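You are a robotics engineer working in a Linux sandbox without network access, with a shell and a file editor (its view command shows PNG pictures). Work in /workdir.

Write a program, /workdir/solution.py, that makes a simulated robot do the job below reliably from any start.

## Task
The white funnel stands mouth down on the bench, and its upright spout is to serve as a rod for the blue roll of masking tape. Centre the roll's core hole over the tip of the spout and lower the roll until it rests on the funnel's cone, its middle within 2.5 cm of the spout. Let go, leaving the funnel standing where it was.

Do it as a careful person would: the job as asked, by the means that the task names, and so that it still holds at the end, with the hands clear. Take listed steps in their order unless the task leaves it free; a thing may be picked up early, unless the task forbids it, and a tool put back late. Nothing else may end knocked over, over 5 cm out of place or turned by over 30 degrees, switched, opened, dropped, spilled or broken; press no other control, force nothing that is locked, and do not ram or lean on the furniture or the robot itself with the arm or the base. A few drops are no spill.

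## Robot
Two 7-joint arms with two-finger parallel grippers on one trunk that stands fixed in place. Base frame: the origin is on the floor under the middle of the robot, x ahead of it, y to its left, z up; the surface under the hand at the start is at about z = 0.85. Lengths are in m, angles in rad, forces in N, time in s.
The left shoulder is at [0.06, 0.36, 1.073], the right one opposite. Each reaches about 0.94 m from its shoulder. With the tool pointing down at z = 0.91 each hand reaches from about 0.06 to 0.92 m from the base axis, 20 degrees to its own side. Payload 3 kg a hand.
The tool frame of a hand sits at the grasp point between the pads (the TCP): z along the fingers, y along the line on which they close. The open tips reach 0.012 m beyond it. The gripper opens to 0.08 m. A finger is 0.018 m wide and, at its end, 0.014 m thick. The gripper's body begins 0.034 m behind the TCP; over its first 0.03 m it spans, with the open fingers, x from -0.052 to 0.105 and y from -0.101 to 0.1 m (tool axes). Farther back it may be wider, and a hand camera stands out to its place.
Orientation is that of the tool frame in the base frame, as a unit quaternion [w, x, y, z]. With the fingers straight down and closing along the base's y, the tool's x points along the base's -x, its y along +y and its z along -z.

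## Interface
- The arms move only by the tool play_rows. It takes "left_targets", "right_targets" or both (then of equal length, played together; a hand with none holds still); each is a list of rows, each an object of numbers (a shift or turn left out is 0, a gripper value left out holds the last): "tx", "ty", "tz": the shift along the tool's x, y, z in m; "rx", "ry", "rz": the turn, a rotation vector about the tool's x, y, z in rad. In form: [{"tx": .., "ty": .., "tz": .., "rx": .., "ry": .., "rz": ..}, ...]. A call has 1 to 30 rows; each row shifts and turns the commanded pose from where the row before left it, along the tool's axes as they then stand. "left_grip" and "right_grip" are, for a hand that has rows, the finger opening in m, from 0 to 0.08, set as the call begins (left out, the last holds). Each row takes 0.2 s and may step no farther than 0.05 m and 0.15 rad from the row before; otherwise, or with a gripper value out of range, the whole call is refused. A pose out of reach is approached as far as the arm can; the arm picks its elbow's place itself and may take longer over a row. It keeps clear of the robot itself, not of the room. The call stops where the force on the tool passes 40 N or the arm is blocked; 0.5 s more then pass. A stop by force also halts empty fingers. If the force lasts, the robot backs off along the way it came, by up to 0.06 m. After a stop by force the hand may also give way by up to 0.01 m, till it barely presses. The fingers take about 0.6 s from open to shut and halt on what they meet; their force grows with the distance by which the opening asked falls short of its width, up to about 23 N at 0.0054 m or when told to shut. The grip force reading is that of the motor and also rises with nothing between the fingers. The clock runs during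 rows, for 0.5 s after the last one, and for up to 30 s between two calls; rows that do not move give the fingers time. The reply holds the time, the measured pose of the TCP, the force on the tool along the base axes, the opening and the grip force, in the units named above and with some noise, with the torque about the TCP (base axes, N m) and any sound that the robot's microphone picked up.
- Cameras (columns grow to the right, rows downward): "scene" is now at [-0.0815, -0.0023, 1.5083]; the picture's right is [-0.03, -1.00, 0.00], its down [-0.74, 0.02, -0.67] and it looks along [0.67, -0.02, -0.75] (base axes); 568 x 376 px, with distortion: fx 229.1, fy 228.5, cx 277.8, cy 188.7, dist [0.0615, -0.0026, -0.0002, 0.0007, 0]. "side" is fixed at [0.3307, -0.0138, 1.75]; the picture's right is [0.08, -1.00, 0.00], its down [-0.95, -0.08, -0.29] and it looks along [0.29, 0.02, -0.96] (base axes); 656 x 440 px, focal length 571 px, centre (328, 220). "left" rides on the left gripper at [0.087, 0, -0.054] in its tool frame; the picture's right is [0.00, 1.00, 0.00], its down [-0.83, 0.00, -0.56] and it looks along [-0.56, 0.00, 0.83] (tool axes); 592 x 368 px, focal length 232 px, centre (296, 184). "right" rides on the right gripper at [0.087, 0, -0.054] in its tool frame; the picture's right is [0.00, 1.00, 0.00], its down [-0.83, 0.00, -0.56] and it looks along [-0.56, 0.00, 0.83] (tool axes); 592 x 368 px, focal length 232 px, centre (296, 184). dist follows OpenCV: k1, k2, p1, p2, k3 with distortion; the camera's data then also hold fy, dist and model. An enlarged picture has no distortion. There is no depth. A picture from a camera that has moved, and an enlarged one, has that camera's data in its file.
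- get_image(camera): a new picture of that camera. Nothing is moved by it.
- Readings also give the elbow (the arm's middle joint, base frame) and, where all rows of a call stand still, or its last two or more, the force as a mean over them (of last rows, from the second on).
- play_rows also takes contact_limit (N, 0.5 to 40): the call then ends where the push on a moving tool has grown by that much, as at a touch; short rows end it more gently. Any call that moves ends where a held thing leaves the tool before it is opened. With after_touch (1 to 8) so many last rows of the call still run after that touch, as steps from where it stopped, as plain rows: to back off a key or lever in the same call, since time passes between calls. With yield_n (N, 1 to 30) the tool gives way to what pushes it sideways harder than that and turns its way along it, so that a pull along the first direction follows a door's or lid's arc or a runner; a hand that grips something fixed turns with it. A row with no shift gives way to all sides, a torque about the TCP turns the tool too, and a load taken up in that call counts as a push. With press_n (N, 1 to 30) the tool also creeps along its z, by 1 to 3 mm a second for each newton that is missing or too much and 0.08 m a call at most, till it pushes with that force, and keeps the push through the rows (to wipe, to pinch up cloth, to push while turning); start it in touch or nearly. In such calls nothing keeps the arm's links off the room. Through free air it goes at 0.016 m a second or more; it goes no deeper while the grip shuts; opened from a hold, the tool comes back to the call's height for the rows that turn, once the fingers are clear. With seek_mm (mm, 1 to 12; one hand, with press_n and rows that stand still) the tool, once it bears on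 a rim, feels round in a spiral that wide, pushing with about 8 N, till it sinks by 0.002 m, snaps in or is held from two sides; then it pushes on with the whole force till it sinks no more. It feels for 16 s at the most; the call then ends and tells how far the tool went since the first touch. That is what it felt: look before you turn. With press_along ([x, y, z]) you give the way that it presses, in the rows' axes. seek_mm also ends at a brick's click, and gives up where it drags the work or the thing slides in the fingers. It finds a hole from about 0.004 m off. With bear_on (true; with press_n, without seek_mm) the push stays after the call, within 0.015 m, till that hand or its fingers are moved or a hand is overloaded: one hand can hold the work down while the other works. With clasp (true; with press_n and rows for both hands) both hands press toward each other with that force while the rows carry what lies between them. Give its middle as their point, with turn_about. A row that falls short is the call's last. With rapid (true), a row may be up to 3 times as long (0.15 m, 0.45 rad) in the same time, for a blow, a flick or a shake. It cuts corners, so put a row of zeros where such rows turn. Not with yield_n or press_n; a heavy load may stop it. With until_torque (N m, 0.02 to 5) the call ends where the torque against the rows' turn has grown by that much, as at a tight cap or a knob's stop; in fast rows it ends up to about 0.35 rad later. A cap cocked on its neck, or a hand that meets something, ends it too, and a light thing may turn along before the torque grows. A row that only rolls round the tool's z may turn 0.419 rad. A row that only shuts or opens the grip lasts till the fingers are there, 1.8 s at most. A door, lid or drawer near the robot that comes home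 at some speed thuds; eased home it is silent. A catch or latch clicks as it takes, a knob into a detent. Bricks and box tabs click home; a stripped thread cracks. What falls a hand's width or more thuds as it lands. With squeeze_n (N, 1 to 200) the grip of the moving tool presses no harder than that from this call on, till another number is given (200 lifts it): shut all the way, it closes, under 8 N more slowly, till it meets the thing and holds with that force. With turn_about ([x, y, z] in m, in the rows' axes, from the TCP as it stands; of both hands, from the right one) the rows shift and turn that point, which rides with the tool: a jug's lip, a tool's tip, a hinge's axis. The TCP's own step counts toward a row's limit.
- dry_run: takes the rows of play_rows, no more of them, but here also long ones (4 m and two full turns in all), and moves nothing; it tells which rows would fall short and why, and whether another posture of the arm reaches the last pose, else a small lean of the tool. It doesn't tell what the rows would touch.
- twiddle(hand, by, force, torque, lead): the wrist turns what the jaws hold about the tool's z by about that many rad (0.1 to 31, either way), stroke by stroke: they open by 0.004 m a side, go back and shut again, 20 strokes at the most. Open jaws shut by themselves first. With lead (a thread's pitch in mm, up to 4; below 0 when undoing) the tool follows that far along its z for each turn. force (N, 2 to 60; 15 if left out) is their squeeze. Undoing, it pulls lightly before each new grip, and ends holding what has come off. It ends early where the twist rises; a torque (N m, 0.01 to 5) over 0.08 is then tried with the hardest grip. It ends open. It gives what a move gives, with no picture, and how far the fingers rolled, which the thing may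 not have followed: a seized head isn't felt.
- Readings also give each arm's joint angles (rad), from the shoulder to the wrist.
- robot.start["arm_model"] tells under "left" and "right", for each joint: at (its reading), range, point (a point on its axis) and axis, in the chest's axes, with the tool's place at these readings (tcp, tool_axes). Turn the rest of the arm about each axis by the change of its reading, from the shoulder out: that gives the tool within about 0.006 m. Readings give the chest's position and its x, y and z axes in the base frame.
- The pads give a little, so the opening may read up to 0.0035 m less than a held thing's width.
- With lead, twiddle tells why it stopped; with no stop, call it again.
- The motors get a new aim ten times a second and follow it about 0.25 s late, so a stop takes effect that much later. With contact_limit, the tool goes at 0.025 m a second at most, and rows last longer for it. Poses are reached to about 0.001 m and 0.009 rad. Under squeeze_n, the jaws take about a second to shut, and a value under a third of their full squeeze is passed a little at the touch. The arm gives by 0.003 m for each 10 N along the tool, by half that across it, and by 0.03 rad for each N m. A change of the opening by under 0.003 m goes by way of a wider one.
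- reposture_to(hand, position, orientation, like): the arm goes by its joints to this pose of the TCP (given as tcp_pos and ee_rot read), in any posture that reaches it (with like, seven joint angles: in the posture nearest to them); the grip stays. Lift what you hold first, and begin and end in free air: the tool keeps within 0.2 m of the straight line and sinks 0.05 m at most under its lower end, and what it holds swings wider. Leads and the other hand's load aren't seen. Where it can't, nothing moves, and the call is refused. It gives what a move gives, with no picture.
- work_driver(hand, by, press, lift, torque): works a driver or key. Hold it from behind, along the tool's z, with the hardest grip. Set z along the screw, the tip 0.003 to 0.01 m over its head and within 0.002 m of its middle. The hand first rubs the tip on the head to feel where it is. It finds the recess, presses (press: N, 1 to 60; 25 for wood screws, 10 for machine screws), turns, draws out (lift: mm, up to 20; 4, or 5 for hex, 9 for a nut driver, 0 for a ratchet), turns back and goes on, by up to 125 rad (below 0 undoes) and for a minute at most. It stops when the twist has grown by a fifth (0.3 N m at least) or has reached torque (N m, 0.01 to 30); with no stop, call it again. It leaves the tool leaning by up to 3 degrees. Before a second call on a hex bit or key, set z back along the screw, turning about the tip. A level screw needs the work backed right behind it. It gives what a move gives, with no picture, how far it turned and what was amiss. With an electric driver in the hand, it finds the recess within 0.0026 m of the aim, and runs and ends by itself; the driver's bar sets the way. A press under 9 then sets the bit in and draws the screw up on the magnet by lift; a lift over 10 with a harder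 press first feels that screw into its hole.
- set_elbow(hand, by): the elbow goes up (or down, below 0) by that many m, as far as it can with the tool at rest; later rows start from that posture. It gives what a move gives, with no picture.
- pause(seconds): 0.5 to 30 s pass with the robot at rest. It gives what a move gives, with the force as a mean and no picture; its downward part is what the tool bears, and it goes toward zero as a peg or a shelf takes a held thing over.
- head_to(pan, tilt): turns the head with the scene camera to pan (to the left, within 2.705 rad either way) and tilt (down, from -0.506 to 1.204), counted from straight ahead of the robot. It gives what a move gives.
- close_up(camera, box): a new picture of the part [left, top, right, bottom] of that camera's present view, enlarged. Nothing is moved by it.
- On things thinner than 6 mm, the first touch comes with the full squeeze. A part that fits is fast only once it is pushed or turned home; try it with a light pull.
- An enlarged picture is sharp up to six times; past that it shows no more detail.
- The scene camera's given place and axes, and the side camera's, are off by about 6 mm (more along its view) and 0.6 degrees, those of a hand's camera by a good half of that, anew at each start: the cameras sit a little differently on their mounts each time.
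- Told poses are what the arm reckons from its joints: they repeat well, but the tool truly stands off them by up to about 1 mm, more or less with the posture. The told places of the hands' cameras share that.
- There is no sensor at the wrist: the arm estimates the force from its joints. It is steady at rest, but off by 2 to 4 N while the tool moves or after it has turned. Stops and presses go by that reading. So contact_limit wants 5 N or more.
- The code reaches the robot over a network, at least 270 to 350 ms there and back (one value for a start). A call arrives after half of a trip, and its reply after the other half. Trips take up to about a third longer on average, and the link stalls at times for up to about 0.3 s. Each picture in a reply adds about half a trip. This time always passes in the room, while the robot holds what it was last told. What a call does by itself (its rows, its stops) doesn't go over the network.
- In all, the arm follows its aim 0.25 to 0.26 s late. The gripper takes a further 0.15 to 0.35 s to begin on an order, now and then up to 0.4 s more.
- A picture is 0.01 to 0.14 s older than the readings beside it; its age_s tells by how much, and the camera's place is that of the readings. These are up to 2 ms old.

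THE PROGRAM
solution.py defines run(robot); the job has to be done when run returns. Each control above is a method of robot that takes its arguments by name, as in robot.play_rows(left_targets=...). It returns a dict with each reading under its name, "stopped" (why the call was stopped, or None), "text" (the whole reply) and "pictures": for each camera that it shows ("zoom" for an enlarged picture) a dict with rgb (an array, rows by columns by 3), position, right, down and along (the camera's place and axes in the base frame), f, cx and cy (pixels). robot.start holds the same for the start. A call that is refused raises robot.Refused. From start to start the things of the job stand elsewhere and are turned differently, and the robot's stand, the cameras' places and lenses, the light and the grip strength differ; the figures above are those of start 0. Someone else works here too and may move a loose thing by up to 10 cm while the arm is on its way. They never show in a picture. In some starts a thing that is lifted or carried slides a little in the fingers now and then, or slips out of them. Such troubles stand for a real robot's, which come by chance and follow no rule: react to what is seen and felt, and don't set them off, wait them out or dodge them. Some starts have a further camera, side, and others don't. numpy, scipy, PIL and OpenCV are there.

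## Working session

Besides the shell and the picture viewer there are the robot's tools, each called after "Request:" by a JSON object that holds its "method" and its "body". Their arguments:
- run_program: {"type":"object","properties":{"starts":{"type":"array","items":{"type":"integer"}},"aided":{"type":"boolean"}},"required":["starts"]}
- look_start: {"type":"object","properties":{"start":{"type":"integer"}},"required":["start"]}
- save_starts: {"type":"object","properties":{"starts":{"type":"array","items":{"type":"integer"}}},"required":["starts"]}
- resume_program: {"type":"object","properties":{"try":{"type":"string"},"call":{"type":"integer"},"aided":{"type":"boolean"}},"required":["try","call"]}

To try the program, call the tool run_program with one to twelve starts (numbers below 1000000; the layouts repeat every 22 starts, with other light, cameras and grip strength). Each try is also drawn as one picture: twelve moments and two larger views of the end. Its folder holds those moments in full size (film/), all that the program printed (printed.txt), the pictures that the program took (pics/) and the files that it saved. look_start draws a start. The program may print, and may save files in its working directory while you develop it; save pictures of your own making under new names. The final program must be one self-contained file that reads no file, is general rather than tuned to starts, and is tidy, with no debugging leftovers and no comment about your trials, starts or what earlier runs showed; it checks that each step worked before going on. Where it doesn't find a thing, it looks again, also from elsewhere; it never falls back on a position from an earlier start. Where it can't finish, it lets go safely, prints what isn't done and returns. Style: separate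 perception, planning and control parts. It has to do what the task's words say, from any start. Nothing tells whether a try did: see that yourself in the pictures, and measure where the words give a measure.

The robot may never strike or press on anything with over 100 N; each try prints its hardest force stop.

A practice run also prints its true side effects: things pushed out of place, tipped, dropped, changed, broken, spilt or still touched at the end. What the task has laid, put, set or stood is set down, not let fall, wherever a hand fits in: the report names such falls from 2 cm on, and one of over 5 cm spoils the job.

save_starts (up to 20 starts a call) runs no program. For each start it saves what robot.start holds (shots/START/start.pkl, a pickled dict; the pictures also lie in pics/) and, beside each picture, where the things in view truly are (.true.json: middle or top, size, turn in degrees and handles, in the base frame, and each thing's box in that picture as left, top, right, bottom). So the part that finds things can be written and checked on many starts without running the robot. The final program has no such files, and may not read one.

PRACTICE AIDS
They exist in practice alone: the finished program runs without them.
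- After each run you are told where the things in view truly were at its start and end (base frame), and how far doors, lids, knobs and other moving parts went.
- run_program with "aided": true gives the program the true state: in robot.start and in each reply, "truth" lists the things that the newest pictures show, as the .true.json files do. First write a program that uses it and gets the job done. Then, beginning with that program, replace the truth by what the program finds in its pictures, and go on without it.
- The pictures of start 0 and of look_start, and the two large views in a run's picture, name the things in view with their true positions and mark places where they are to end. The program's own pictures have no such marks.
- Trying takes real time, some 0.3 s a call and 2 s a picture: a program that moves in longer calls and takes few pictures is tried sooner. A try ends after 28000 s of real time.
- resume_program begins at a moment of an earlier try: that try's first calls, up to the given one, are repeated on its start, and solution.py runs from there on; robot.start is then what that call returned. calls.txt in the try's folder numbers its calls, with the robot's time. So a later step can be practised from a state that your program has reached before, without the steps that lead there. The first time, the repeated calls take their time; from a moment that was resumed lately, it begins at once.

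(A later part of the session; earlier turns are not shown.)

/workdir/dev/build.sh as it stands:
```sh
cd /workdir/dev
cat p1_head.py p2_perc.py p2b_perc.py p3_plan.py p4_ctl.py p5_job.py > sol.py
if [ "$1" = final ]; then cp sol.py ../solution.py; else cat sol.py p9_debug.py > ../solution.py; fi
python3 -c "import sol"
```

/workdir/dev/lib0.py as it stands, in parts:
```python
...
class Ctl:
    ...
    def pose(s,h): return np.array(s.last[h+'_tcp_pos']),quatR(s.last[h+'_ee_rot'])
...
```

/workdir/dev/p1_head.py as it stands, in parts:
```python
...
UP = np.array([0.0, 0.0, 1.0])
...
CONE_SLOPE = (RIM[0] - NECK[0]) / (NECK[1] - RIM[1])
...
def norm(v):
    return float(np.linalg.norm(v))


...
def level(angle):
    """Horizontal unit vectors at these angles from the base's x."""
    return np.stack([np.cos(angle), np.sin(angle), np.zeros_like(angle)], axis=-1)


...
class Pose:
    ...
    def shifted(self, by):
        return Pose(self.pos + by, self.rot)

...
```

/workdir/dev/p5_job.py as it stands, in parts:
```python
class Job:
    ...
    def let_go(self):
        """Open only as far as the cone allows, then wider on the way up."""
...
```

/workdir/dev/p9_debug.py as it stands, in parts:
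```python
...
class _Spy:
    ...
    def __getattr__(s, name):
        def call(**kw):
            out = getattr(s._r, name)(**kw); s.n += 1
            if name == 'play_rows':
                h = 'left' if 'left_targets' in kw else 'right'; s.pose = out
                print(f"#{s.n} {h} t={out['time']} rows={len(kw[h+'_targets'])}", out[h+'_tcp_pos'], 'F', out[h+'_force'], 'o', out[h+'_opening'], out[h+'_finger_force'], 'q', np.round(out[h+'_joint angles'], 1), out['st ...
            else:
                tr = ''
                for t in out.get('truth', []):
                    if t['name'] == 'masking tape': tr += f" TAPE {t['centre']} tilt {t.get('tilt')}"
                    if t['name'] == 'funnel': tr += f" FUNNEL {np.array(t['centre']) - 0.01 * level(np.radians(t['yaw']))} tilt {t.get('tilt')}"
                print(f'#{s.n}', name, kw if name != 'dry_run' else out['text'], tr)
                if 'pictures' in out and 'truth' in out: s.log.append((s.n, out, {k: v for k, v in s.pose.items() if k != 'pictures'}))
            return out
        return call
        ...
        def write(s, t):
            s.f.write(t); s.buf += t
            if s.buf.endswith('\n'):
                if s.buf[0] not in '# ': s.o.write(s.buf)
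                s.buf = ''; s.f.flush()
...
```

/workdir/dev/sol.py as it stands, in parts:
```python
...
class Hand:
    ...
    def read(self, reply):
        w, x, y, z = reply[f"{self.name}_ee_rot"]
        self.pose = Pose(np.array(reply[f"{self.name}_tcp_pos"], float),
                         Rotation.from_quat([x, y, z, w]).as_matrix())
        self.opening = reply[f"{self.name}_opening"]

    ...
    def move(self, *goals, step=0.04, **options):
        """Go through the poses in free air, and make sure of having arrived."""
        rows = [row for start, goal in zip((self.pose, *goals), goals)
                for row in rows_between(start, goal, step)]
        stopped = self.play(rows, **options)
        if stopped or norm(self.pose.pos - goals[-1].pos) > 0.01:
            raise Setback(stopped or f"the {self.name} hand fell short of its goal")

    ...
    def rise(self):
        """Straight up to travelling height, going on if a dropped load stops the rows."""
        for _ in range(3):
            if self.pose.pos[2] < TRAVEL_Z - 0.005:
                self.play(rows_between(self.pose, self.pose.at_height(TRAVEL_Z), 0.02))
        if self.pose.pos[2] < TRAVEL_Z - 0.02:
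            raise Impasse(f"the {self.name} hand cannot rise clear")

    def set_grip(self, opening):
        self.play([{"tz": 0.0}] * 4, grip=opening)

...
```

```bash
cd /workdir/runs && for s in 3 7 10 2; do echo == $s; grep -E 'plan_pinch|sight_roll' 010_start$s/debug.txt | cut -c1-200; cut -c1-230 010_start$s/debug.txt | tail -23; done
```

```text
== 3
  plan_pinch Pinch(cost=np.float64(0.09855726158394171), hand='left', side=1, heading=np.float64(0.7292000093725721))
  sight_roll [0.6676 0.1612 0.8625] 0 err [-0.     -0.      0.0028  0.0002  0.0013  0.    ]
  sight_roll [0.6682 0.1618 0.8625] 0 err [-0.0004  0.0007  0.0033 -0.0001  0.0011 -0.0002]
  sight_roll [0.668  0.1618 0.8625] 0 err [-0.0006  0.0005  0.004  -0.001   0.0002 -0.0002]
#25 left t=45.0 rows=6 [0.6569, -0.1313, 1.0061] F [0.8, -1.0, -1.3] o 0.0186 43.7 q [ 0.5  0.6  0.3  1.6 -1.3  0.8 -1.4]  
#26 get_image {'camera': 'left'}  TAPE [0.662, -0.177, 1.0] tilt 0 FUNNEL [ 0.6602 -0.1777  0.912 ] tilt 0
  sight_held [ 0.6627 -0.1779  0.9998] in tool [-0.0039  0.0475  0.0058] [ 0.7668 -0.0011 -0.6419]
  locate_tip [ 0.6601 -0.1778  0.85  ]
#27 left t=48.6 rows=10 [0.6537, -0.1311, 0.9563] F [0.0, -0.9, -1.3] o 0.0186 44.4 q [ 0.5  0.7  0.3  1.6 -1.4  0.7 -1.3]  
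#28 get_image {'camera': 'left'}  TAPE [0.659, -0.178, 0.951] tilt 1 FUNNEL [ 0.6602 -0.1777  0.912 ] tilt 0
  sight_held [ 0.6596 -0.1779  0.9502] in tool [-0.0039  0.0475  0.0058] [ 0.7662  0.0007 -0.6426]
  locate_tip [ 0.6606 -0.1778  0.85  ]
  seat_pose [ 0.6564 -0.1334  0.9228]
#29 left t=51.4 rows=6 [0.6554, -0.1335, 0.9373] F [0.0, 1.4, -2.0] o 0.0186 44.1 q [ 0.6  0.7  0.3  1.5 -1.4  0.9 -1.5]  
#30 get_image {'camera': 'left'}  TAPE [0.661, -0.177, 0.922] tilt 12 FUNNEL [ 0.6602 -0.1777  0.912 ] tilt 0
  sight_held [ 0.6611 -0.1775  0.9211] in tool [-0.004   0.0475  0.0059] [ 0.7663  0.0003 -0.6425]
  seat_pose [ 0.6564 -0.1334  0.9229]
#31 left t=56.6 rows=17 [0.6547, -0.1347, 0.9222] F [0.3, -0.4, 1.6] o 0.0186 44.1 q [ 0.6  0.8  0.3  1.5 -1.4  0.9 -1.5] stopped in row 17 (left hand): the force on the tool changed by as much as was asked; the commanded pose now
#32 left t=58.3 rows=4 [0.6551, -0.1347, 0.9223] F [0.8, 0.4, -0.1] o 0.0226 0.0 q [ 0.6  0.8  0.3  1.5 -1.4  0.9 -1.5]  
#33 left t=60.3 rows=5 [0.6548, -0.1327, 0.9303] F [0.8, -0.6, -2.8] o 0.0226 0.1 q [ 0.6  0.7  0.3  1.5 -1.4  0.9 -1.5]  
#34 left t=62.7 rows=8 [0.6551, -0.1323, 0.9601] F [1.7, -2.2, -1.0] o 0.0286 0.0 q [ 0.6  0.7  0.3  1.5 -1.3  0.9 -1.5]  
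#35 left t=64.8 rows=6 [0.6547, -0.1328, 1.0354] F [1.3, -0.9, -3.1] o 0.0286 0.1 q [ 0.6  0.6  0.3  1.5 -1.2  1.  -1.7]  
#36 left t=67.0 rows=6 [0.541, -0.1846, 1.0345] F [1.1, -0.1, 1.0] o 0.08 0.0 q [ 0.7  0.5  0.4  1.7 -1.3  0.9 -1.3]  
#37 get_image {'camera': 'left'}  TAPE [0.66, -0.183, 0.897] tilt 8 FUNNEL [ 0.6602 -0.1889  0.912 ] tilt 0
  locate_roll (array([ 0.6611, -0.1833,  0.8969]), 7)
  locate_tip [ 0.6606 -0.1888  0.85  ]
Done: the roll rests on the cone, 6 mm from the spout.
== 7
  plan_pinch Pinch(cost=np.float64(0.46538977478619675), hand='left', side=1, heading=np.float64(0.3836947045821006))
  sight_roll [0.6832 0.0921 0.8625] 0 err [ 0.     -0.      0.0007  0.0001  0.0003  0.    ]
  sight_roll [0.6796 0.0935 0.8625] 0 err [ 0.0023 -0.0016  0.0011  0.0011  0.0017  0.0004]
  sight_roll [0.6798 0.0933 0.8625] 0 err [ 0.002  -0.0027  0.0003 -0.0025  0.0036  0.0003]
#25 left t=45.1 rows=6 [0.6095, -0.0613, 1.0064] F [-1.5, 0.0, -0.9] o 0.0185 40.1 q [ 0.5  0.4  0.3  1.8 -1.2  1.  -1.2]  
#26 get_image {'camera': 'left'}  TAPE [0.627, -0.104, 1.0] tilt 0 FUNNEL [ 0.6255 -0.105   0.912 ] tilt 0
  sight_held [ 0.6266 -0.1039  0.9999] in tool [-0.0038  0.0474  0.0051] [ 0.7614  0.0065 -0.6482]
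  locate_tip [ 0.6256 -0.1048  0.85  ]
#27 left t=48.7 rows=10 [0.6087, -0.0626, 0.957] F [-1.7, 0.1, -2.4] o 0.0185 40.0 q [ 0.5  0.5  0.3  1.8 -1.3  0.9 -1.1]  
#28 get_image {'camera': 'left'}  TAPE [0.626, -0.105, 0.951] tilt 0 FUNNEL [ 0.6255 -0.105   0.912 ] tilt 0
  sight_held [ 0.6263 -0.1052  0.9505] in tool [-0.0038  0.0474  0.005 ] [ 0.7611  0.0095 -0.6486]
  locate_tip [ 0.6256 -0.1048  0.85  ]
  seat_pose [ 0.6085 -0.0631  0.9223]
#29 left t=51.4 rows=6 [0.6084, -0.064, 0.9376] F [-2.0, 0.1, -1.9] o 0.0185 39.4 q [ 0.6  0.6  0.3  1.7 -1.3  1.1 -1.3]  
#30 get_image {'camera': 'left'}  TAPE [0.625, -0.105, 0.923] tilt 12 FUNNEL [ 0.6255 -0.105   0.912 ] tilt 0
  sight_held [ 0.6251 -0.1045  0.9224] in tool [-0.0039  0.0474  0.0051] [ 0.7603  0.0086 -0.6495]
  seat_pose [ 0.6085 -0.0631  0.9224]
#31 left t=56.5 rows=18 [0.6096, -0.0647, 0.9221] F [1.1, 0.3, 1.5] o 0.0185 39.8 q [ 0.6  0.6  0.3  1.7 -1.3  1.1 -1.3] stopped in row 18 (left hand): the force on the tool changed by as much as was asked; the commanded pose now 
#32 left t=58.1 rows=4 [0.6106, -0.0643, 0.9225] F [1.4, 0.3, 2.1] o 0.0224 0.0 q [ 0.6  0.6  0.3  1.7 -1.3  1.1 -1.3]  
#33 left t=60.0 rows=5 [0.6091, -0.0626, 0.9304] F [0.5, 0.3, -1.2] o 0.0224 0.0 q [ 0.6  0.6  0.3  1.7 -1.3  1.1 -1.3]  
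#34 left t=62.5 rows=8 [0.6091, -0.0628, 0.9607] F [0.6, 0.6, -1.9] o 0.0287 0.1 q [ 0.6  0.5  0.3  1.7 -1.2  1.1 -1.3]  
#35 left t=64.6 rows=6 [0.6095, -0.063, 1.0355] F [0.1, 0.7, 0.2] o 0.0287 0.0 q [ 0.6  0.4  0.3  1.7 -1.2  1.2 -1.4]  
#36 left t=66.7 rows=6 [0.5125, -0.1467, 1.0338] F [1.9, 0.5, -0.3] o 0.0799 0.1 q [ 0.7  0.4  0.4  1.8 -1.2  1.2 -1.2]  
#37 get_image {'camera': 'left'}  TAPE [0.63, -0.112, 0.895] tilt 4 FUNNEL [ 0.6308 -0.114   0.912 ] tilt 0
  locate_roll (array([ 0.6296, -0.1109,  0.895 ]), 5)
  locate_tip [ 0.6306 -0.1138  0.85  ]
Done: the roll rests on the cone, 3 mm from the spout.
== 10
  plan_pinch Pinch(cost=np.float64(0.028664593425332462), hand='right', side=-1, heading=np.float64(-0.15562283020486278))
  sight_roll [0.5133 0.2047 0.8625] 0 err [ 0.      0.     -0.0001  0.     -0.0001 -0.    ]
  sight_roll [0.5145 0.2044 0.8625] 0 err [-0.0002 -0.001  -0.      0.0006 -0.0001  0.0004]
  sight_roll [0.5146 0.2045 0.8625] 0 err [-0.0002 -0.0008 -0.0004  0.0011  0.0003  0.0004]
#25 right t=46.1 rows=6 [0.5914, -0.4353, 1.0075] F [-0.7, 0.8, -1.8] o 0.0184 33.9 q [ 0.1 -0.  -0.1  2.4 -1.2  0.8 -1.1]  
#26 get_image {'camera': 'right'}  TAPE [0.635, -0.419, 1.001] tilt 0 FUNNEL [ 0.6348 -0.4177  0.912 ] tilt 0
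  sight_held [ 0.636  -0.4185  1.0005] in tool [-0.0044 -0.0462  0.0064] [ 0.7669  0.0031 -0.6418]
  locate_tip [ 0.6356 -0.417   0.85  ]
#27 right t=49.5 rows=10 [0.5916, -0.4342, 0.9568] F [0.5, 0.6, -2.7] o 0.0184 34.2 q [ 0.1  0.1 -0.1  2.4 -1.3  0.8 -0.9]  
#28 get_image {'camera': 'right'}  TAPE [0.635, -0.418, 0.951] tilt 0 FUNNEL [ 0.6348 -0.4177  0.912 ] tilt 0
  sight_held [ 0.6363 -0.4173  0.9497] in tool [-0.0044 -0.0462  0.0064] [ 0.766   0.0041 -0.6429]
  locate_tip [ 0.6356 -0.4175  0.85  ]
  seat_pose [ 0.595  -0.4336  0.9242]
#29 right t=51.9 rows=5 [0.5934, -0.4331, 0.9387] F [-0.7, 0.1, -3.2] o 0.0184 34.4 q [ 0.1  0.2 -0.1  2.3 -1.2  0.9 -1.1]  
#30 get_image {'camera': 'right'}  TAPE [0.635, -0.417, 0.923] tilt 12 FUNNEL [ 0.6348 -0.4177  0.912 ] tilt 0
  sight_held [ 0.6354 -0.4168  0.9222] in tool [-0.0044 -0.0462  0.0064] [ 0.7656  0.0037 -0.6433]
  seat_pose [ 0.595  -0.4336  0.9242]
#31 right t=57.3 rows=18 [0.5934, -0.4336, 0.9229] F [-0.1, 0.0, 2.1] o 0.0184 33.7 q [ 0.1  0.2 -0.1  2.3 -1.2  0.9 -1.1] stopped in row 18 (right hand): the force on the tool changed by as much as was asked; the commanded pose n
#32 right t=58.9 rows=4 [0.5934, -0.4336, 0.9229] F [0.5, 0.8, 0.2] o 0.0224 0.1 q [ 0.1  0.2 -0.1  2.3 -1.2  0.9 -1.1]  
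#33 right t=60.7 rows=5 [0.5915, -0.4344, 0.9309] F [-0.4, 0.6, 0.5] o 0.0224 0.1 q [ 0.1  0.2 -0.1  2.3 -1.2  0.9 -1.1]  
#34 right t=63.2 rows=8 [0.5915, -0.4344, 0.961] F [-1.0, 0.1, 0.2] o 0.0284 0.1 q [ 0.1  0.1 -0.1  2.3 -1.2  1.  -1.2]  
#35 right t=65.2 rows=6 [0.591, -0.434, 1.0356] F [-0.1, 0.8, -0.8] o 0.0284 0.1 q [ 0.1 -0.  -0.1  2.3 -1.1  1.  -1.3]  
#36 right t=67.3 rows=6 [0.5864, -0.3073, 1.034] F [-0.1, 0.2, 0.5] o 0.08 0.1 q [ 0.3  0.   0.1  2.3 -1.   1.1 -1. ]  
#37 get_image {'camera': 'right'}  TAPE [0.638, -0.416, 0.897] tilt 8 FUNNEL [ 0.6426 -0.4127  0.912 ] tilt 0
  locate_roll (array([ 0.6387, -0.4157,  0.8971]), 8)
  locate_tip [ 0.6431 -0.412   0.85  ]
Done: the roll rests on the cone, 6 mm from the spout.
== 2
  plan_pinch Pinch(cost=np.float64(0.8408315225061211), hand='left', side=-1, heading=np.float64(1.5563932578881143))
  sight_roll [0.5592 0.2179 0.8625] 0 err [-0.      0.     -0.0003  0.     -0.0001 -0.    ]
  sight_roll [0.5613 0.2162 0.8625] 0 err [-0.0008 -0.0016 -0.001   0.001  -0.0009  0.0004]
  sight_roll [0.5615 0.2163 0.8625] 0 err [-0.0005 -0.0016 -0.0024 -0.0003  0.0003  0.0002]
#25 left t=43.6 rows=6 [0.6346, -0.1153, 1.0065] F [-0.9, 2.3, -1.2] o 0.0165 34.5 q [ 0.4  0.6  0.5  1.7 -1.4  0.9 -1.3]  
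#26 get_image {'camera': 'left'}  TAPE [0.631, -0.07, 1.0] tilt 0 FUNNEL [ 0.6301 -0.0702  0.912 ] tilt 0
  sight_held [ 0.6313 -0.0702  1.    ] in tool [-0.0031 -0.0459  0.0069] [ 0.7696 -0.0038 -0.6385]
  locate_tip [ 0.6298 -0.071   0.85  ]
#27 left t=47.0 rows=10 [0.6339, -0.116, 0.9564] F [-1.4, 0.1, -2.5] o 0.0165 34.5 q [ 0.4  0.6  0.4  1.7 -1.5  0.9 -1.2]  
#28 get_image {'camera': 'left'}  TAPE [0.631, -0.07, 0.949] tilt 0 FUNNEL [ 0.6301 -0.0702  0.912 ] tilt 0
  sight_held [ 0.6308 -0.0709  0.9492] in tool [-0.0031 -0.0459  0.0069] [ 0.7699 -0.0043 -0.6382]
  locate_tip [ 0.6303 -0.071   0.85  ]
  seat_pose [ 0.6329 -0.1151  0.9237]
#29 left t=49.4 rows=5 [0.633, -0.1138, 0.9394] F [0.0, -0.6, -0.5] o 0.0165 34.9 q [ 0.4  0.6  0.4  1.7 -1.6  0.7 -0.9]  
#30 get_image {'camera': 'left'}  TAPE [0.63, -0.07, 0.923] tilt 12 FUNNEL [ 0.6301 -0.0702  0.912 ] tilt 0
  sight_held [ 0.6297 -0.0711  0.9231] in tool [-0.0031 -0.046   0.007 ] [ 0.7712 -0.0055 -0.6365]
  seat_pose [ 0.6329 -0.1151  0.9236]
#31 left t=54.3 rows=18 [0.6326, -0.1146, 0.9223] F [-3.1, 1.3, 2.0] o 0.0165 35.0 q [ 0.4  0.7  0.4  1.7 -1.7  0.7 -0.9]  
#32 left t=56.1 rows=4 [0.633, -0.1148, 0.9208] F [-2.4, 0.1, -2.1] o 0.0205 0.0 q [ 0.4  0.7  0.4  1.7 -1.7  0.7 -0.9]  
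#33 left t=58.0 rows=5 [0.6328, -0.1165, 0.9294] F [-2.2, 3.4, -0.2] o 0.0205 0.0 q [ 0.4  0.6  0.4  1.7 -1.7  0.7 -0.9]  
#34 left t=60.4 rows=8 [0.633, -0.1163, 0.9596] F [-1.4, 1.8, -0.5] o 0.0266 0.0 q [ 0.4  0.6  0.4  1.7 -1.6  0.7 -1. ]  
#35 left t=62.4 rows=6 [0.6327, -0.1161, 1.0344] F [-2.1, 0.7, -1.1] o 0.0266 0.1 q [ 0.3  0.5  0.5  1.7 -1.4  0.7 -1.1]  
#36 left t=64.4 rows=6 [0.5119, -0.0878, 1.0347] F [-0.7, 1.6, -0.2] o 0.08 0.0 q [ 0.4  0.2  0.6  2.1 -1.3  0.9 -1.2]  
#37 get_image {'camera': 'left'}  TAPE [0.63, -0.07, 0.895] tilt 3 FUNNEL [ 0.6289 -0.0682  0.912 ] tilt 0
  locate_roll (array([ 0.6293, -0.0703,  0.8959]), 3)
  locate_tip [ 0.6293 -0.0685  0.85  ]
Done: the roll rests on the cone, 2 mm from the spout.
```

View /workdir/runs/010_start3/film.png

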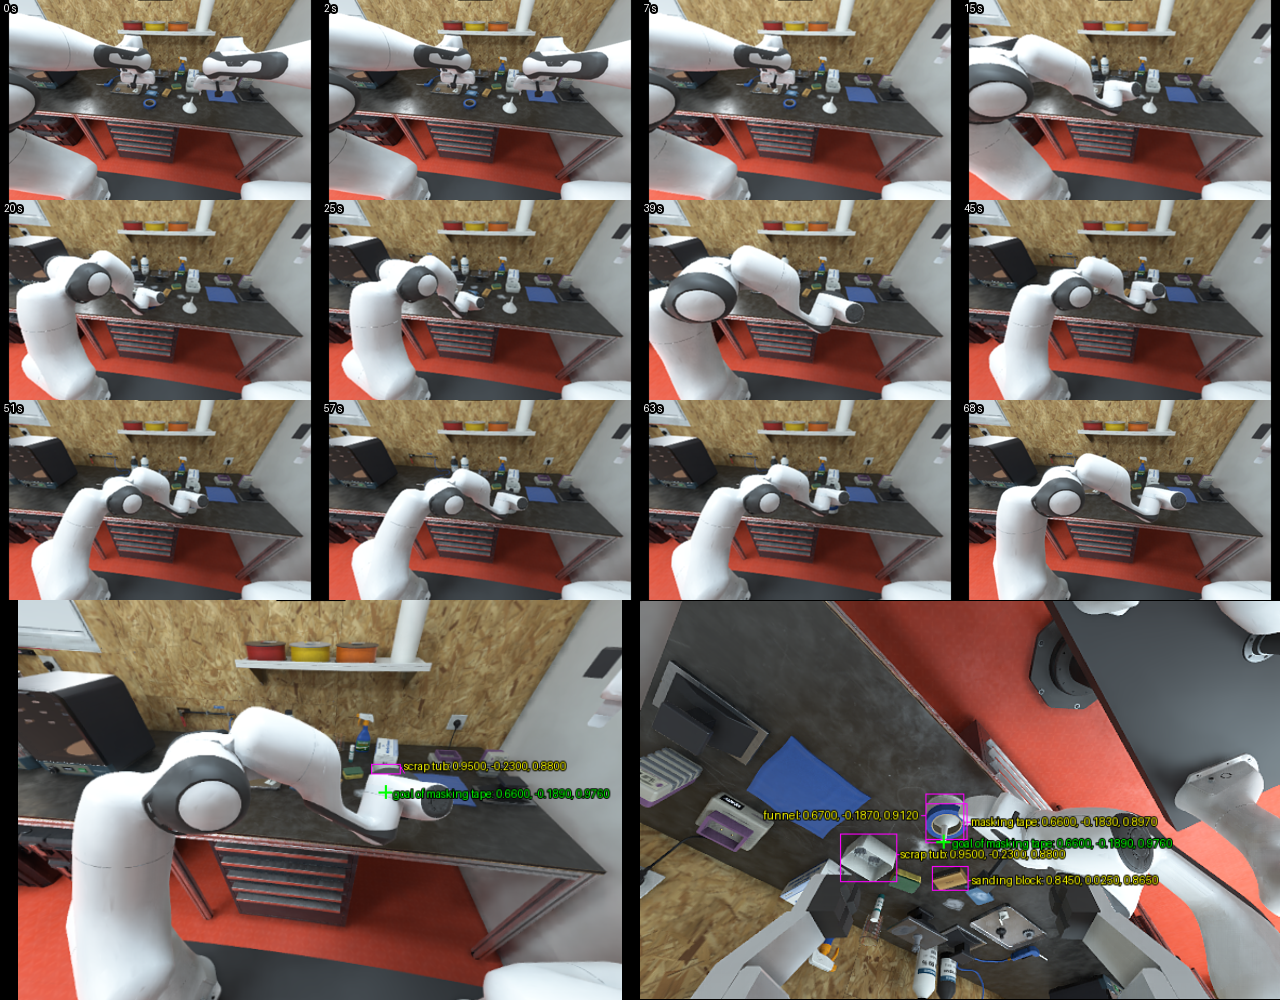

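```bash
cd /workdir/dev && python3 - <<'E'
s=open('p9_debug.py').read()
s=s.replace('''            if name == 'play_rows':
''','''            tr = ''
            for t in out.get('truth', []):
                if t['name'] == 'masking tape': tr += f" TAPE {t['centre']} tilt {t.get('tilt')}"
                if t['name'] == 'funnel': tr += f" FUNNEL {np.array(t['centre']) - 0.01 * level(np.radians(t['yaw']))} tilt {t.get('tilt')}"
            if name == 'play_rows':
''',1).replace('''                tr = ''
                for t in out.get('truth', []):
                    if t['name'] == 'masking tape': tr += f" TAPE {t['centre']} tilt {t.get('tilt')}"
                    if t['name'] == 'funnel': tr += f" FUNNEL {np.array(t['centre']) - 0.01 * level(np.radians(t['yaw']))} tilt {t.get('tilt')}"
''','').replace("out['stopped'] or '',","tr, (out['stopped'] or '')[:70],")
open('p9_debug.py','w').write(s)
E
sh build.sh
```

```text
(no output)
```

Request:
{"method": "run_program", "body": {"starts": [3,7,10], "aided": true}}

```text
start 3: the program ran to its end; ended at 68 s after 37 calls; force stops 0; side effects: none; picture: runs/011_start3/film.png
truly, at the start (base frame, m): masking tape middle [0.667, 0.162, 0.862], turned 5.0 degrees; funnel middle [0.67, -0.176, 0.912], turned 10.0 degrees; cured resin cover middle [0.83, 0.17, 0.858], turned -101.0 degrees; resin bracket middle [0.845, 0.34, 0.87], turned -114.0 degrees; sanding block middle [0.845, 0.025, 0.865], turned -18.0 degrees
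truly, at the end (base frame, m): masking tape middle [0.661, -0.179, 0.897], turned -32.0 degrees; funnel middle [0.671, -0.183, 0.912], turned 9.0 degrees; sanding block middle [0.845, 0.025, 0.865], turned -18.0 degrees; support scrap middle [0.925, -0.203, 0.865], turned -90.0 degrees; scrap tub middle [0.95, -0.23, 0.88], turned -90.0 degrees
truly, parts that move: top drawer unit drawer slides from 0 (shut) to 375 (open) mm: 0 at the start, 0 to 0 on the way, 0 at the end; second drawer unit drawer slides from 0 (shut) to 375 (open) mm: 0 at the start, 0 to 0 on the way, 0 at the end; third drawer unit drawer slides from 0 (shut) to 375 (open) mm: 0 at the start, 0 to 0 on the way, 0 at the end
Done: the roll rests on the cone, 5 mm from the spout.

start 7: the program ran to its end; ended at 68 s after 37 calls; force stops 0; side effects: none; picture: runs/011_start7/film.png
truly, at the start (base frame, m): masking tape middle [0.68, 0.093, 0.862], turned -61.0 degrees; funnel middle [0.626, -0.115, 0.912], turned -87.0 degrees
truly, at the end (base frame, m): masking tape middle [0.628, -0.106, 0.895], turned -57.0 degrees; funnel middle [0.628, -0.117, 0.912], turned -87.0 degrees
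truly, parts that move: top drawer unit drawer slides from 0 (shut) to 375 (open) mm: 0 at the start, 0 to 0 on the way, 0 at the end; second drawer unit drawer slides from 0 (shut) to 375 (open) mm: 0 at the start, 0 to 0 on the way, 0 at the end
Done: the roll rests on the cone, 1 mm from the spout.

start 10: the program ran to its end; ended at 68 s after 37 calls; force stops 0; side effects: none; picture: runs/011_start10/film.png
truly, at the start (base frame, m): masking tape middle [0.514, 0.204, 0.862], turned 120.0 degrees; funnel middle [0.637, -0.408, 0.912], turned 77.0 degrees; cured resin cover middle [0.78, 0.22, 0.858], turned -101.0 degrees; sanding block middle [0.795, 0.075, 0.865], turned -18.0 degrees
truly, at the end (base frame, m): masking tape middle [0.637, -0.417, 0.897], turned 62.0 degrees; funnel middle [0.642, -0.406, 0.912], turned 76.0 degrees; microfibre cloth middle [0.852, -0.432, 0.853], its own corners [[0.732, -0.309, 0.853], [0.727, -0.543, 0.854], [0.964, -0.55, 0.853], [0.969, -0.316, 0.853]], 100% lying open; support scrap middle [0.875, -0.207, 0.865], turned -75.0 degrees; support scrap middle [0.875, -0.153, 0.865], turned -90.0 degrees; scrap tub middle [0.9, -0.18, 0.88], turned -90.0 degrees; support scrap middle [0.925, -0.207, 0.865], turned -45.0 degrees; support scrap middle [0.925, -0.153, 0.865], turned -60.0 degrees
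truly, parts that move: top drawer unit drawer slides from 0 (shut) to 375 (open) mm: 0 at the start, 0 to 0 on the way, 0 at the end; second drawer unit drawer slides from 0 (shut) to 375 (open) mm: 0 at the start, 0 to 0 on the way, 0 at the end
Done: the roll rests on the cone, 3 mm from the spout.
```

```bash
cd /workdir/runs; for s in 3 7 10; do echo == $s; sed -E 's/ q \[[^]]*\]//' 011_start$s/debug.txt | cut -c1-250 | tail -15; done
```

```text
== 3
  seat_pose [ 0.6562 -0.1337  0.9232]
#29 left t=51.4 rows=6 [0.6549, -0.1344, 0.9381] F [-0.2, 1.5, -1.5] o 0.0186 44.0  TAPE [0.66, -0.178, 0.923] tilt 12 FUNNEL [ 0.6602 -0.1777  0.912 ] tilt 0  
#30 get_image {'camera': 'left'}  TAPE [0.66, -0.178, 0.923] tilt 12 FUNNEL [ 0.6602 -0.1777  0.912 ] tilt 0
  sight_held [ 0.6609 -0.1784  0.9216] in tool [-0.0043  0.0476  0.0062] [ 0.7649  0.0027 -0.6441]
  seat_pose [ 0.6562 -0.1336  0.9231]
#31 left t=56.8 rows=18 [0.6542, -0.1343, 0.9222] F [0.3, -1.4, 2.1] o 0.0186 44.0  TAPE [0.659, -0.178, 0.907] tilt 12 FUNNEL [ 0.6592 -0.1767  0.912 ] tilt 0 stopped in row 18 (left hand): the force on the tool changed by as muc 
#32 left t=58.4 rows=4 [0.654, -0.1331, 0.9223] F [0.3, -0.8, 0.6] o 0.0226 0.0  TAPE [0.661, -0.179, 0.897] tilt 7 FUNNEL [ 0.6611 -0.1846  0.912 ] tilt 0  
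#33 left t=60.3 rows=5 [0.6543, -0.1317, 0.9304] F [0.5, -1.4, -2.4] o 0.0226 0.1  TAPE [0.661, -0.179, 0.897] tilt 7 FUNNEL [ 0.6611 -0.1846  0.912 ] tilt 0  
#34 left t=62.9 rows=8 [0.6538, -0.1317, 0.9607] F [2.2, -2.6, -1.0] o 0.0286 0.1  TAPE [0.661, -0.179, 0.897] tilt 7 FUNNEL [ 0.6611 -0.1846  0.912 ] tilt 0  
#35 left t=65.0 rows=6 [0.6539, -0.1309, 1.0348] F [0.8, -1.7, -2.0] o 0.0286 0.0  TAPE [0.661, -0.179, 0.897] tilt 7 FUNNEL [ 0.6611 -0.1846  0.912 ] tilt 0  
#36 left t=67.1 rows=6 [0.5404, -0.185, 1.0352] F [1.1, 0.1, 1.2] o 0.08 0.0  TAPE [0.661, -0.179, 0.897] tilt 7 FUNNEL [ 0.6611 -0.1846  0.912 ] tilt 0  
#37 get_image {'camera': 'left'}  TAPE [0.661, -0.179, 0.897] tilt 7 FUNNEL [ 0.6611 -0.1846  0.912 ] tilt 0
  locate_roll (array([ 0.6616, -0.1792,  0.8965]), 7)
  locate_tip [ 0.6611 -0.1844  0.85  ]
Done: the roll rests on the cone, 5 mm from the spout.
== 7
  seat_pose [ 0.6088 -0.0628  0.9222]
#29 left t=51.5 rows=6 [0.6091, -0.0643, 0.9382] F [-2.2, 0.0, -1.7] o 0.0185 39.6  TAPE [0.626, -0.105, 0.923] tilt 12 FUNNEL [ 0.6255 -0.105   0.912 ] tilt 0  
#30 get_image {'camera': 'left'}  TAPE [0.626, -0.105, 0.923] tilt 12 FUNNEL [ 0.6255 -0.105   0.912 ] tilt 0
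  sight_held [ 0.6256 -0.1048  0.9221] in tool [-0.0038  0.0474  0.0049] [ 0.7673  0.0063 -0.6413]
  seat_pose [ 0.6088 -0.0629  0.9223]
#31 left t=56.7 rows=18 [0.6097, -0.0644, 0.9218] F [1.3, 0.4, 2.7] o 0.0185 40.0  TAPE [0.627, -0.105, 0.906] tilt 12 FUNNEL [ 0.6255 -0.104   0.912 ] tilt 0  
#32 left t=58.7 rows=4 [0.6092, -0.0639, 0.9203] F [0.7, -0.1, 0.6] o 0.0224 0.0  TAPE [0.628, -0.106, 0.895] tilt 1 FUNNEL [ 0.6275 -0.107   0.912 ] tilt 0  
#33 left t=60.6 rows=5 [0.6086, -0.0622, 0.9289] F [0.1, 0.7, -0.1] o 0.0224 0.0  TAPE [0.628, -0.106, 0.895] tilt 1 FUNNEL [ 0.6275 -0.107   0.912 ] tilt 0  
#34 left t=63.0 rows=8 [0.6087, -0.0622, 0.9588] F [1.0, 0.1, -1.9] o 0.0284 0.1  TAPE [0.628, -0.106, 0.895] tilt 1 FUNNEL [ 0.6275 -0.107   0.912 ] tilt 0  
#35 left t=65.1 rows=6 [0.6088, -0.062, 1.0354] F [-0.7, 0.4, -1.8] o 0.0284 0.0  TAPE [0.628, -0.106, 0.895] tilt 1 FUNNEL [ 0.6275 -0.107   0.912 ] tilt 0  
#36 left t=67.2 rows=6 [0.5144, -0.1478, 1.0348] F [1.9, 0.8, 1.0] o 0.0799 0.1  TAPE [0.628, -0.106, 0.895] tilt 1 FUNNEL [ 0.6275 -0.107   0.912 ] tilt 0  
#37 get_image {'camera': 'left'}  TAPE [0.628, -0.106, 0.895] tilt 1 FUNNEL [ 0.6275 -0.107   0.912 ] tilt 0
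  locate_roll (array([ 0.627 , -0.1054,  0.8946]), 1)
  locate_tip [ 0.6268 -0.1062  0.85  ]
Done: the roll rests on the cone, 1 mm from the spout.
== 10
  seat_pose [ 0.5952 -0.4335  0.925 ]
#29 right t=51.6 rows=6 [0.5933, -0.4326, 0.9396] F [-1.1, -0.8, -2.3] o 0.0184 34.2  TAPE [0.635, -0.417, 0.923] tilt 12 FUNNEL [ 0.6348 -0.4177  0.912 ] tilt 0  
#30 get_image {'camera': 'right'}  TAPE [0.635, -0.418, 0.923] tilt 12 FUNNEL [ 0.6348 -0.4177  0.912 ] tilt 0
  sight_held [ 0.6354 -0.4171  0.9221] in tool [-0.0052 -0.046   0.0074] [ 0.7603  0.0014 -0.6496]
  seat_pose [ 0.5953 -0.4335  0.925 ]
#31 right t=56.5 rows=17 [0.5937, -0.4331, 0.9231] F [-0.1, -0.8, 1.6] o 0.0184 34.5  TAPE [0.635, -0.418, 0.907] tilt 12 FUNNEL [ 0.6338 -0.4187  0.913 ] tilt 0 stopped in row 17 (right hand): the force on the tool changed by as mu 
#32 right t=58.5 rows=4 [0.5929, -0.433, 0.9235] F [0.5, -0.2, 0.9] o 0.0224 0.0  TAPE [0.637, -0.417, 0.897] tilt 4 FUNNEL [ 0.6396 -0.4157  0.912 ] tilt 0  
#33 right t=60.4 rows=5 [0.5912, -0.4338, 0.9318] F [-0.1, -0.5, -0.2] o 0.0224 0.1  TAPE [0.637, -0.417, 0.897] tilt 4 FUNNEL [ 0.6396 -0.4157  0.912 ] tilt 0  
#34 right t=62.8 rows=8 [0.591, -0.4338, 0.9613] F [-1.1, -1.0, -0.1] o 0.0284 0.1  TAPE [0.637, -0.417, 0.897] tilt 4 FUNNEL [ 0.6396 -0.4157  0.912 ] tilt 0  
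#35 right t=64.8 rows=6 [0.5915, -0.4334, 1.035] F [-0.7, -0.9, -1.3] o 0.0284 0.0  TAPE [0.637, -0.417, 0.897] tilt 4 FUNNEL [ 0.6396 -0.4157  0.912 ] tilt 0  
#36 right t=66.9 rows=6 [0.5861, -0.3086, 1.0347] F [0.8, 0.7, 1.2] o 0.08 0.0  TAPE [0.637, -0.417, 0.897] tilt 4 FUNNEL [ 0.6396 -0.4157  0.912 ] tilt 0  
#37 get_image {'camera': 'right'}  TAPE [0.637, -0.417, 0.897] tilt 4 FUNNEL [ 0.6396 -0.4157  0.912 ] tilt 0
  locate_roll (array([ 0.6377, -0.4166,  0.8965]), 4)
  locate_tip [ 0.6399 -0.4149  0.85  ]
Done: the roll rests on the cone, 3 mm from the spout.
```

```bash
cd /workdir/dev && cat > ed.py <<'E'
def sub(f,a,b):
    s=open(f).read(); assert s.count(a)==1,(f,a,s.count(a)); open(f,'w').write(s.replace(a,b))
def between(f,a,b,new):
    s=open(f).read(); i=s.index(a); j=s.index(b,i) if b else len(s); open(f,'w').write(s[:i]+new+s[j:])
E
python3 - <<'E'
from ed import *
between('p5_job.py','    def let_go','    def inspect','''    def let_go(self):
        """Ease the inner finger off the cone, open a little, then wider on the way up."""
        hand = self.hand
        up_the_cone = UP - CONE_SLOPE * self.pinch.side * hand.pose.rot[:, 1]
        hand.move(hand.pose.shifted(0.002 * up_the_cone))
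        hand.set_grip(max(hand.opening, 0.017) + 0.004)
        hand.move(hand.pose.shifted(0.008 * UP), step=0.003)
        hand.move(hand.pose.shifted(0.03 * UP), step=0.006, grip=hand.opening + 0.006)
        hand.rise()

''')
E
cat > res.py <<'E'
import sys,glob,re,numpy as np
for d in sorted(glob.glob(f'/workdir/runs/{sys.argv[1]}_start*'),key=lambda d:int(d.split('start')[1])):
    L=open(d+'/debug.txt').read().split('\n')
    k=max([i for i,l in enumerate(L) if 'seat_pose' in l] or [0])
    T=[]
    for l in L[k-2:]:
        m=re.search(r'TAPE \[(.*?)\] tilt (\d+) FUNNEL \[(.*?)\] tilt (\d+)',l)
        if m: T.append((np.array(m[1].split(','),float),int(m[2]),np.array(m[3].split(),float),int(m[4]),'stopped' in l))
    if not T: print(d); continue
    print(d.split('/')[-1],'shift',[round(1000*np.linalg.norm((t[2]-T[0][2])[:2])) for t in T],'z',[round(t[0][2]*1000) for t in T[:5]],'tilt',T[-1][1],'off',round(1000*np.linalg.norm((T[-1][0]-T[-1][2])[:2])),'touch',T[1][4], 'setbacks',sum(l.startswith('Setback') for l in L))
E
sh build.sh; python3 res.py 011
```

```text
011_start3 shift [0, 1, 7, 7, 7, 7, 7, 7] z [923, 907, 897, 897, 897] tilt 7 off 6 touch True setbacks 0
011_start7 shift [0, 1, 3, 3, 3, 3, 3, 3] z [923, 906, 895, 895, 895] tilt 1 off 1 touch False setbacks 0
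011_start10 shift [0, 1, 5, 5, 5, 5, 5, 5] z [923, 907, 897, 897, 897] tilt 4 off 3 touch True setbacks 0
```

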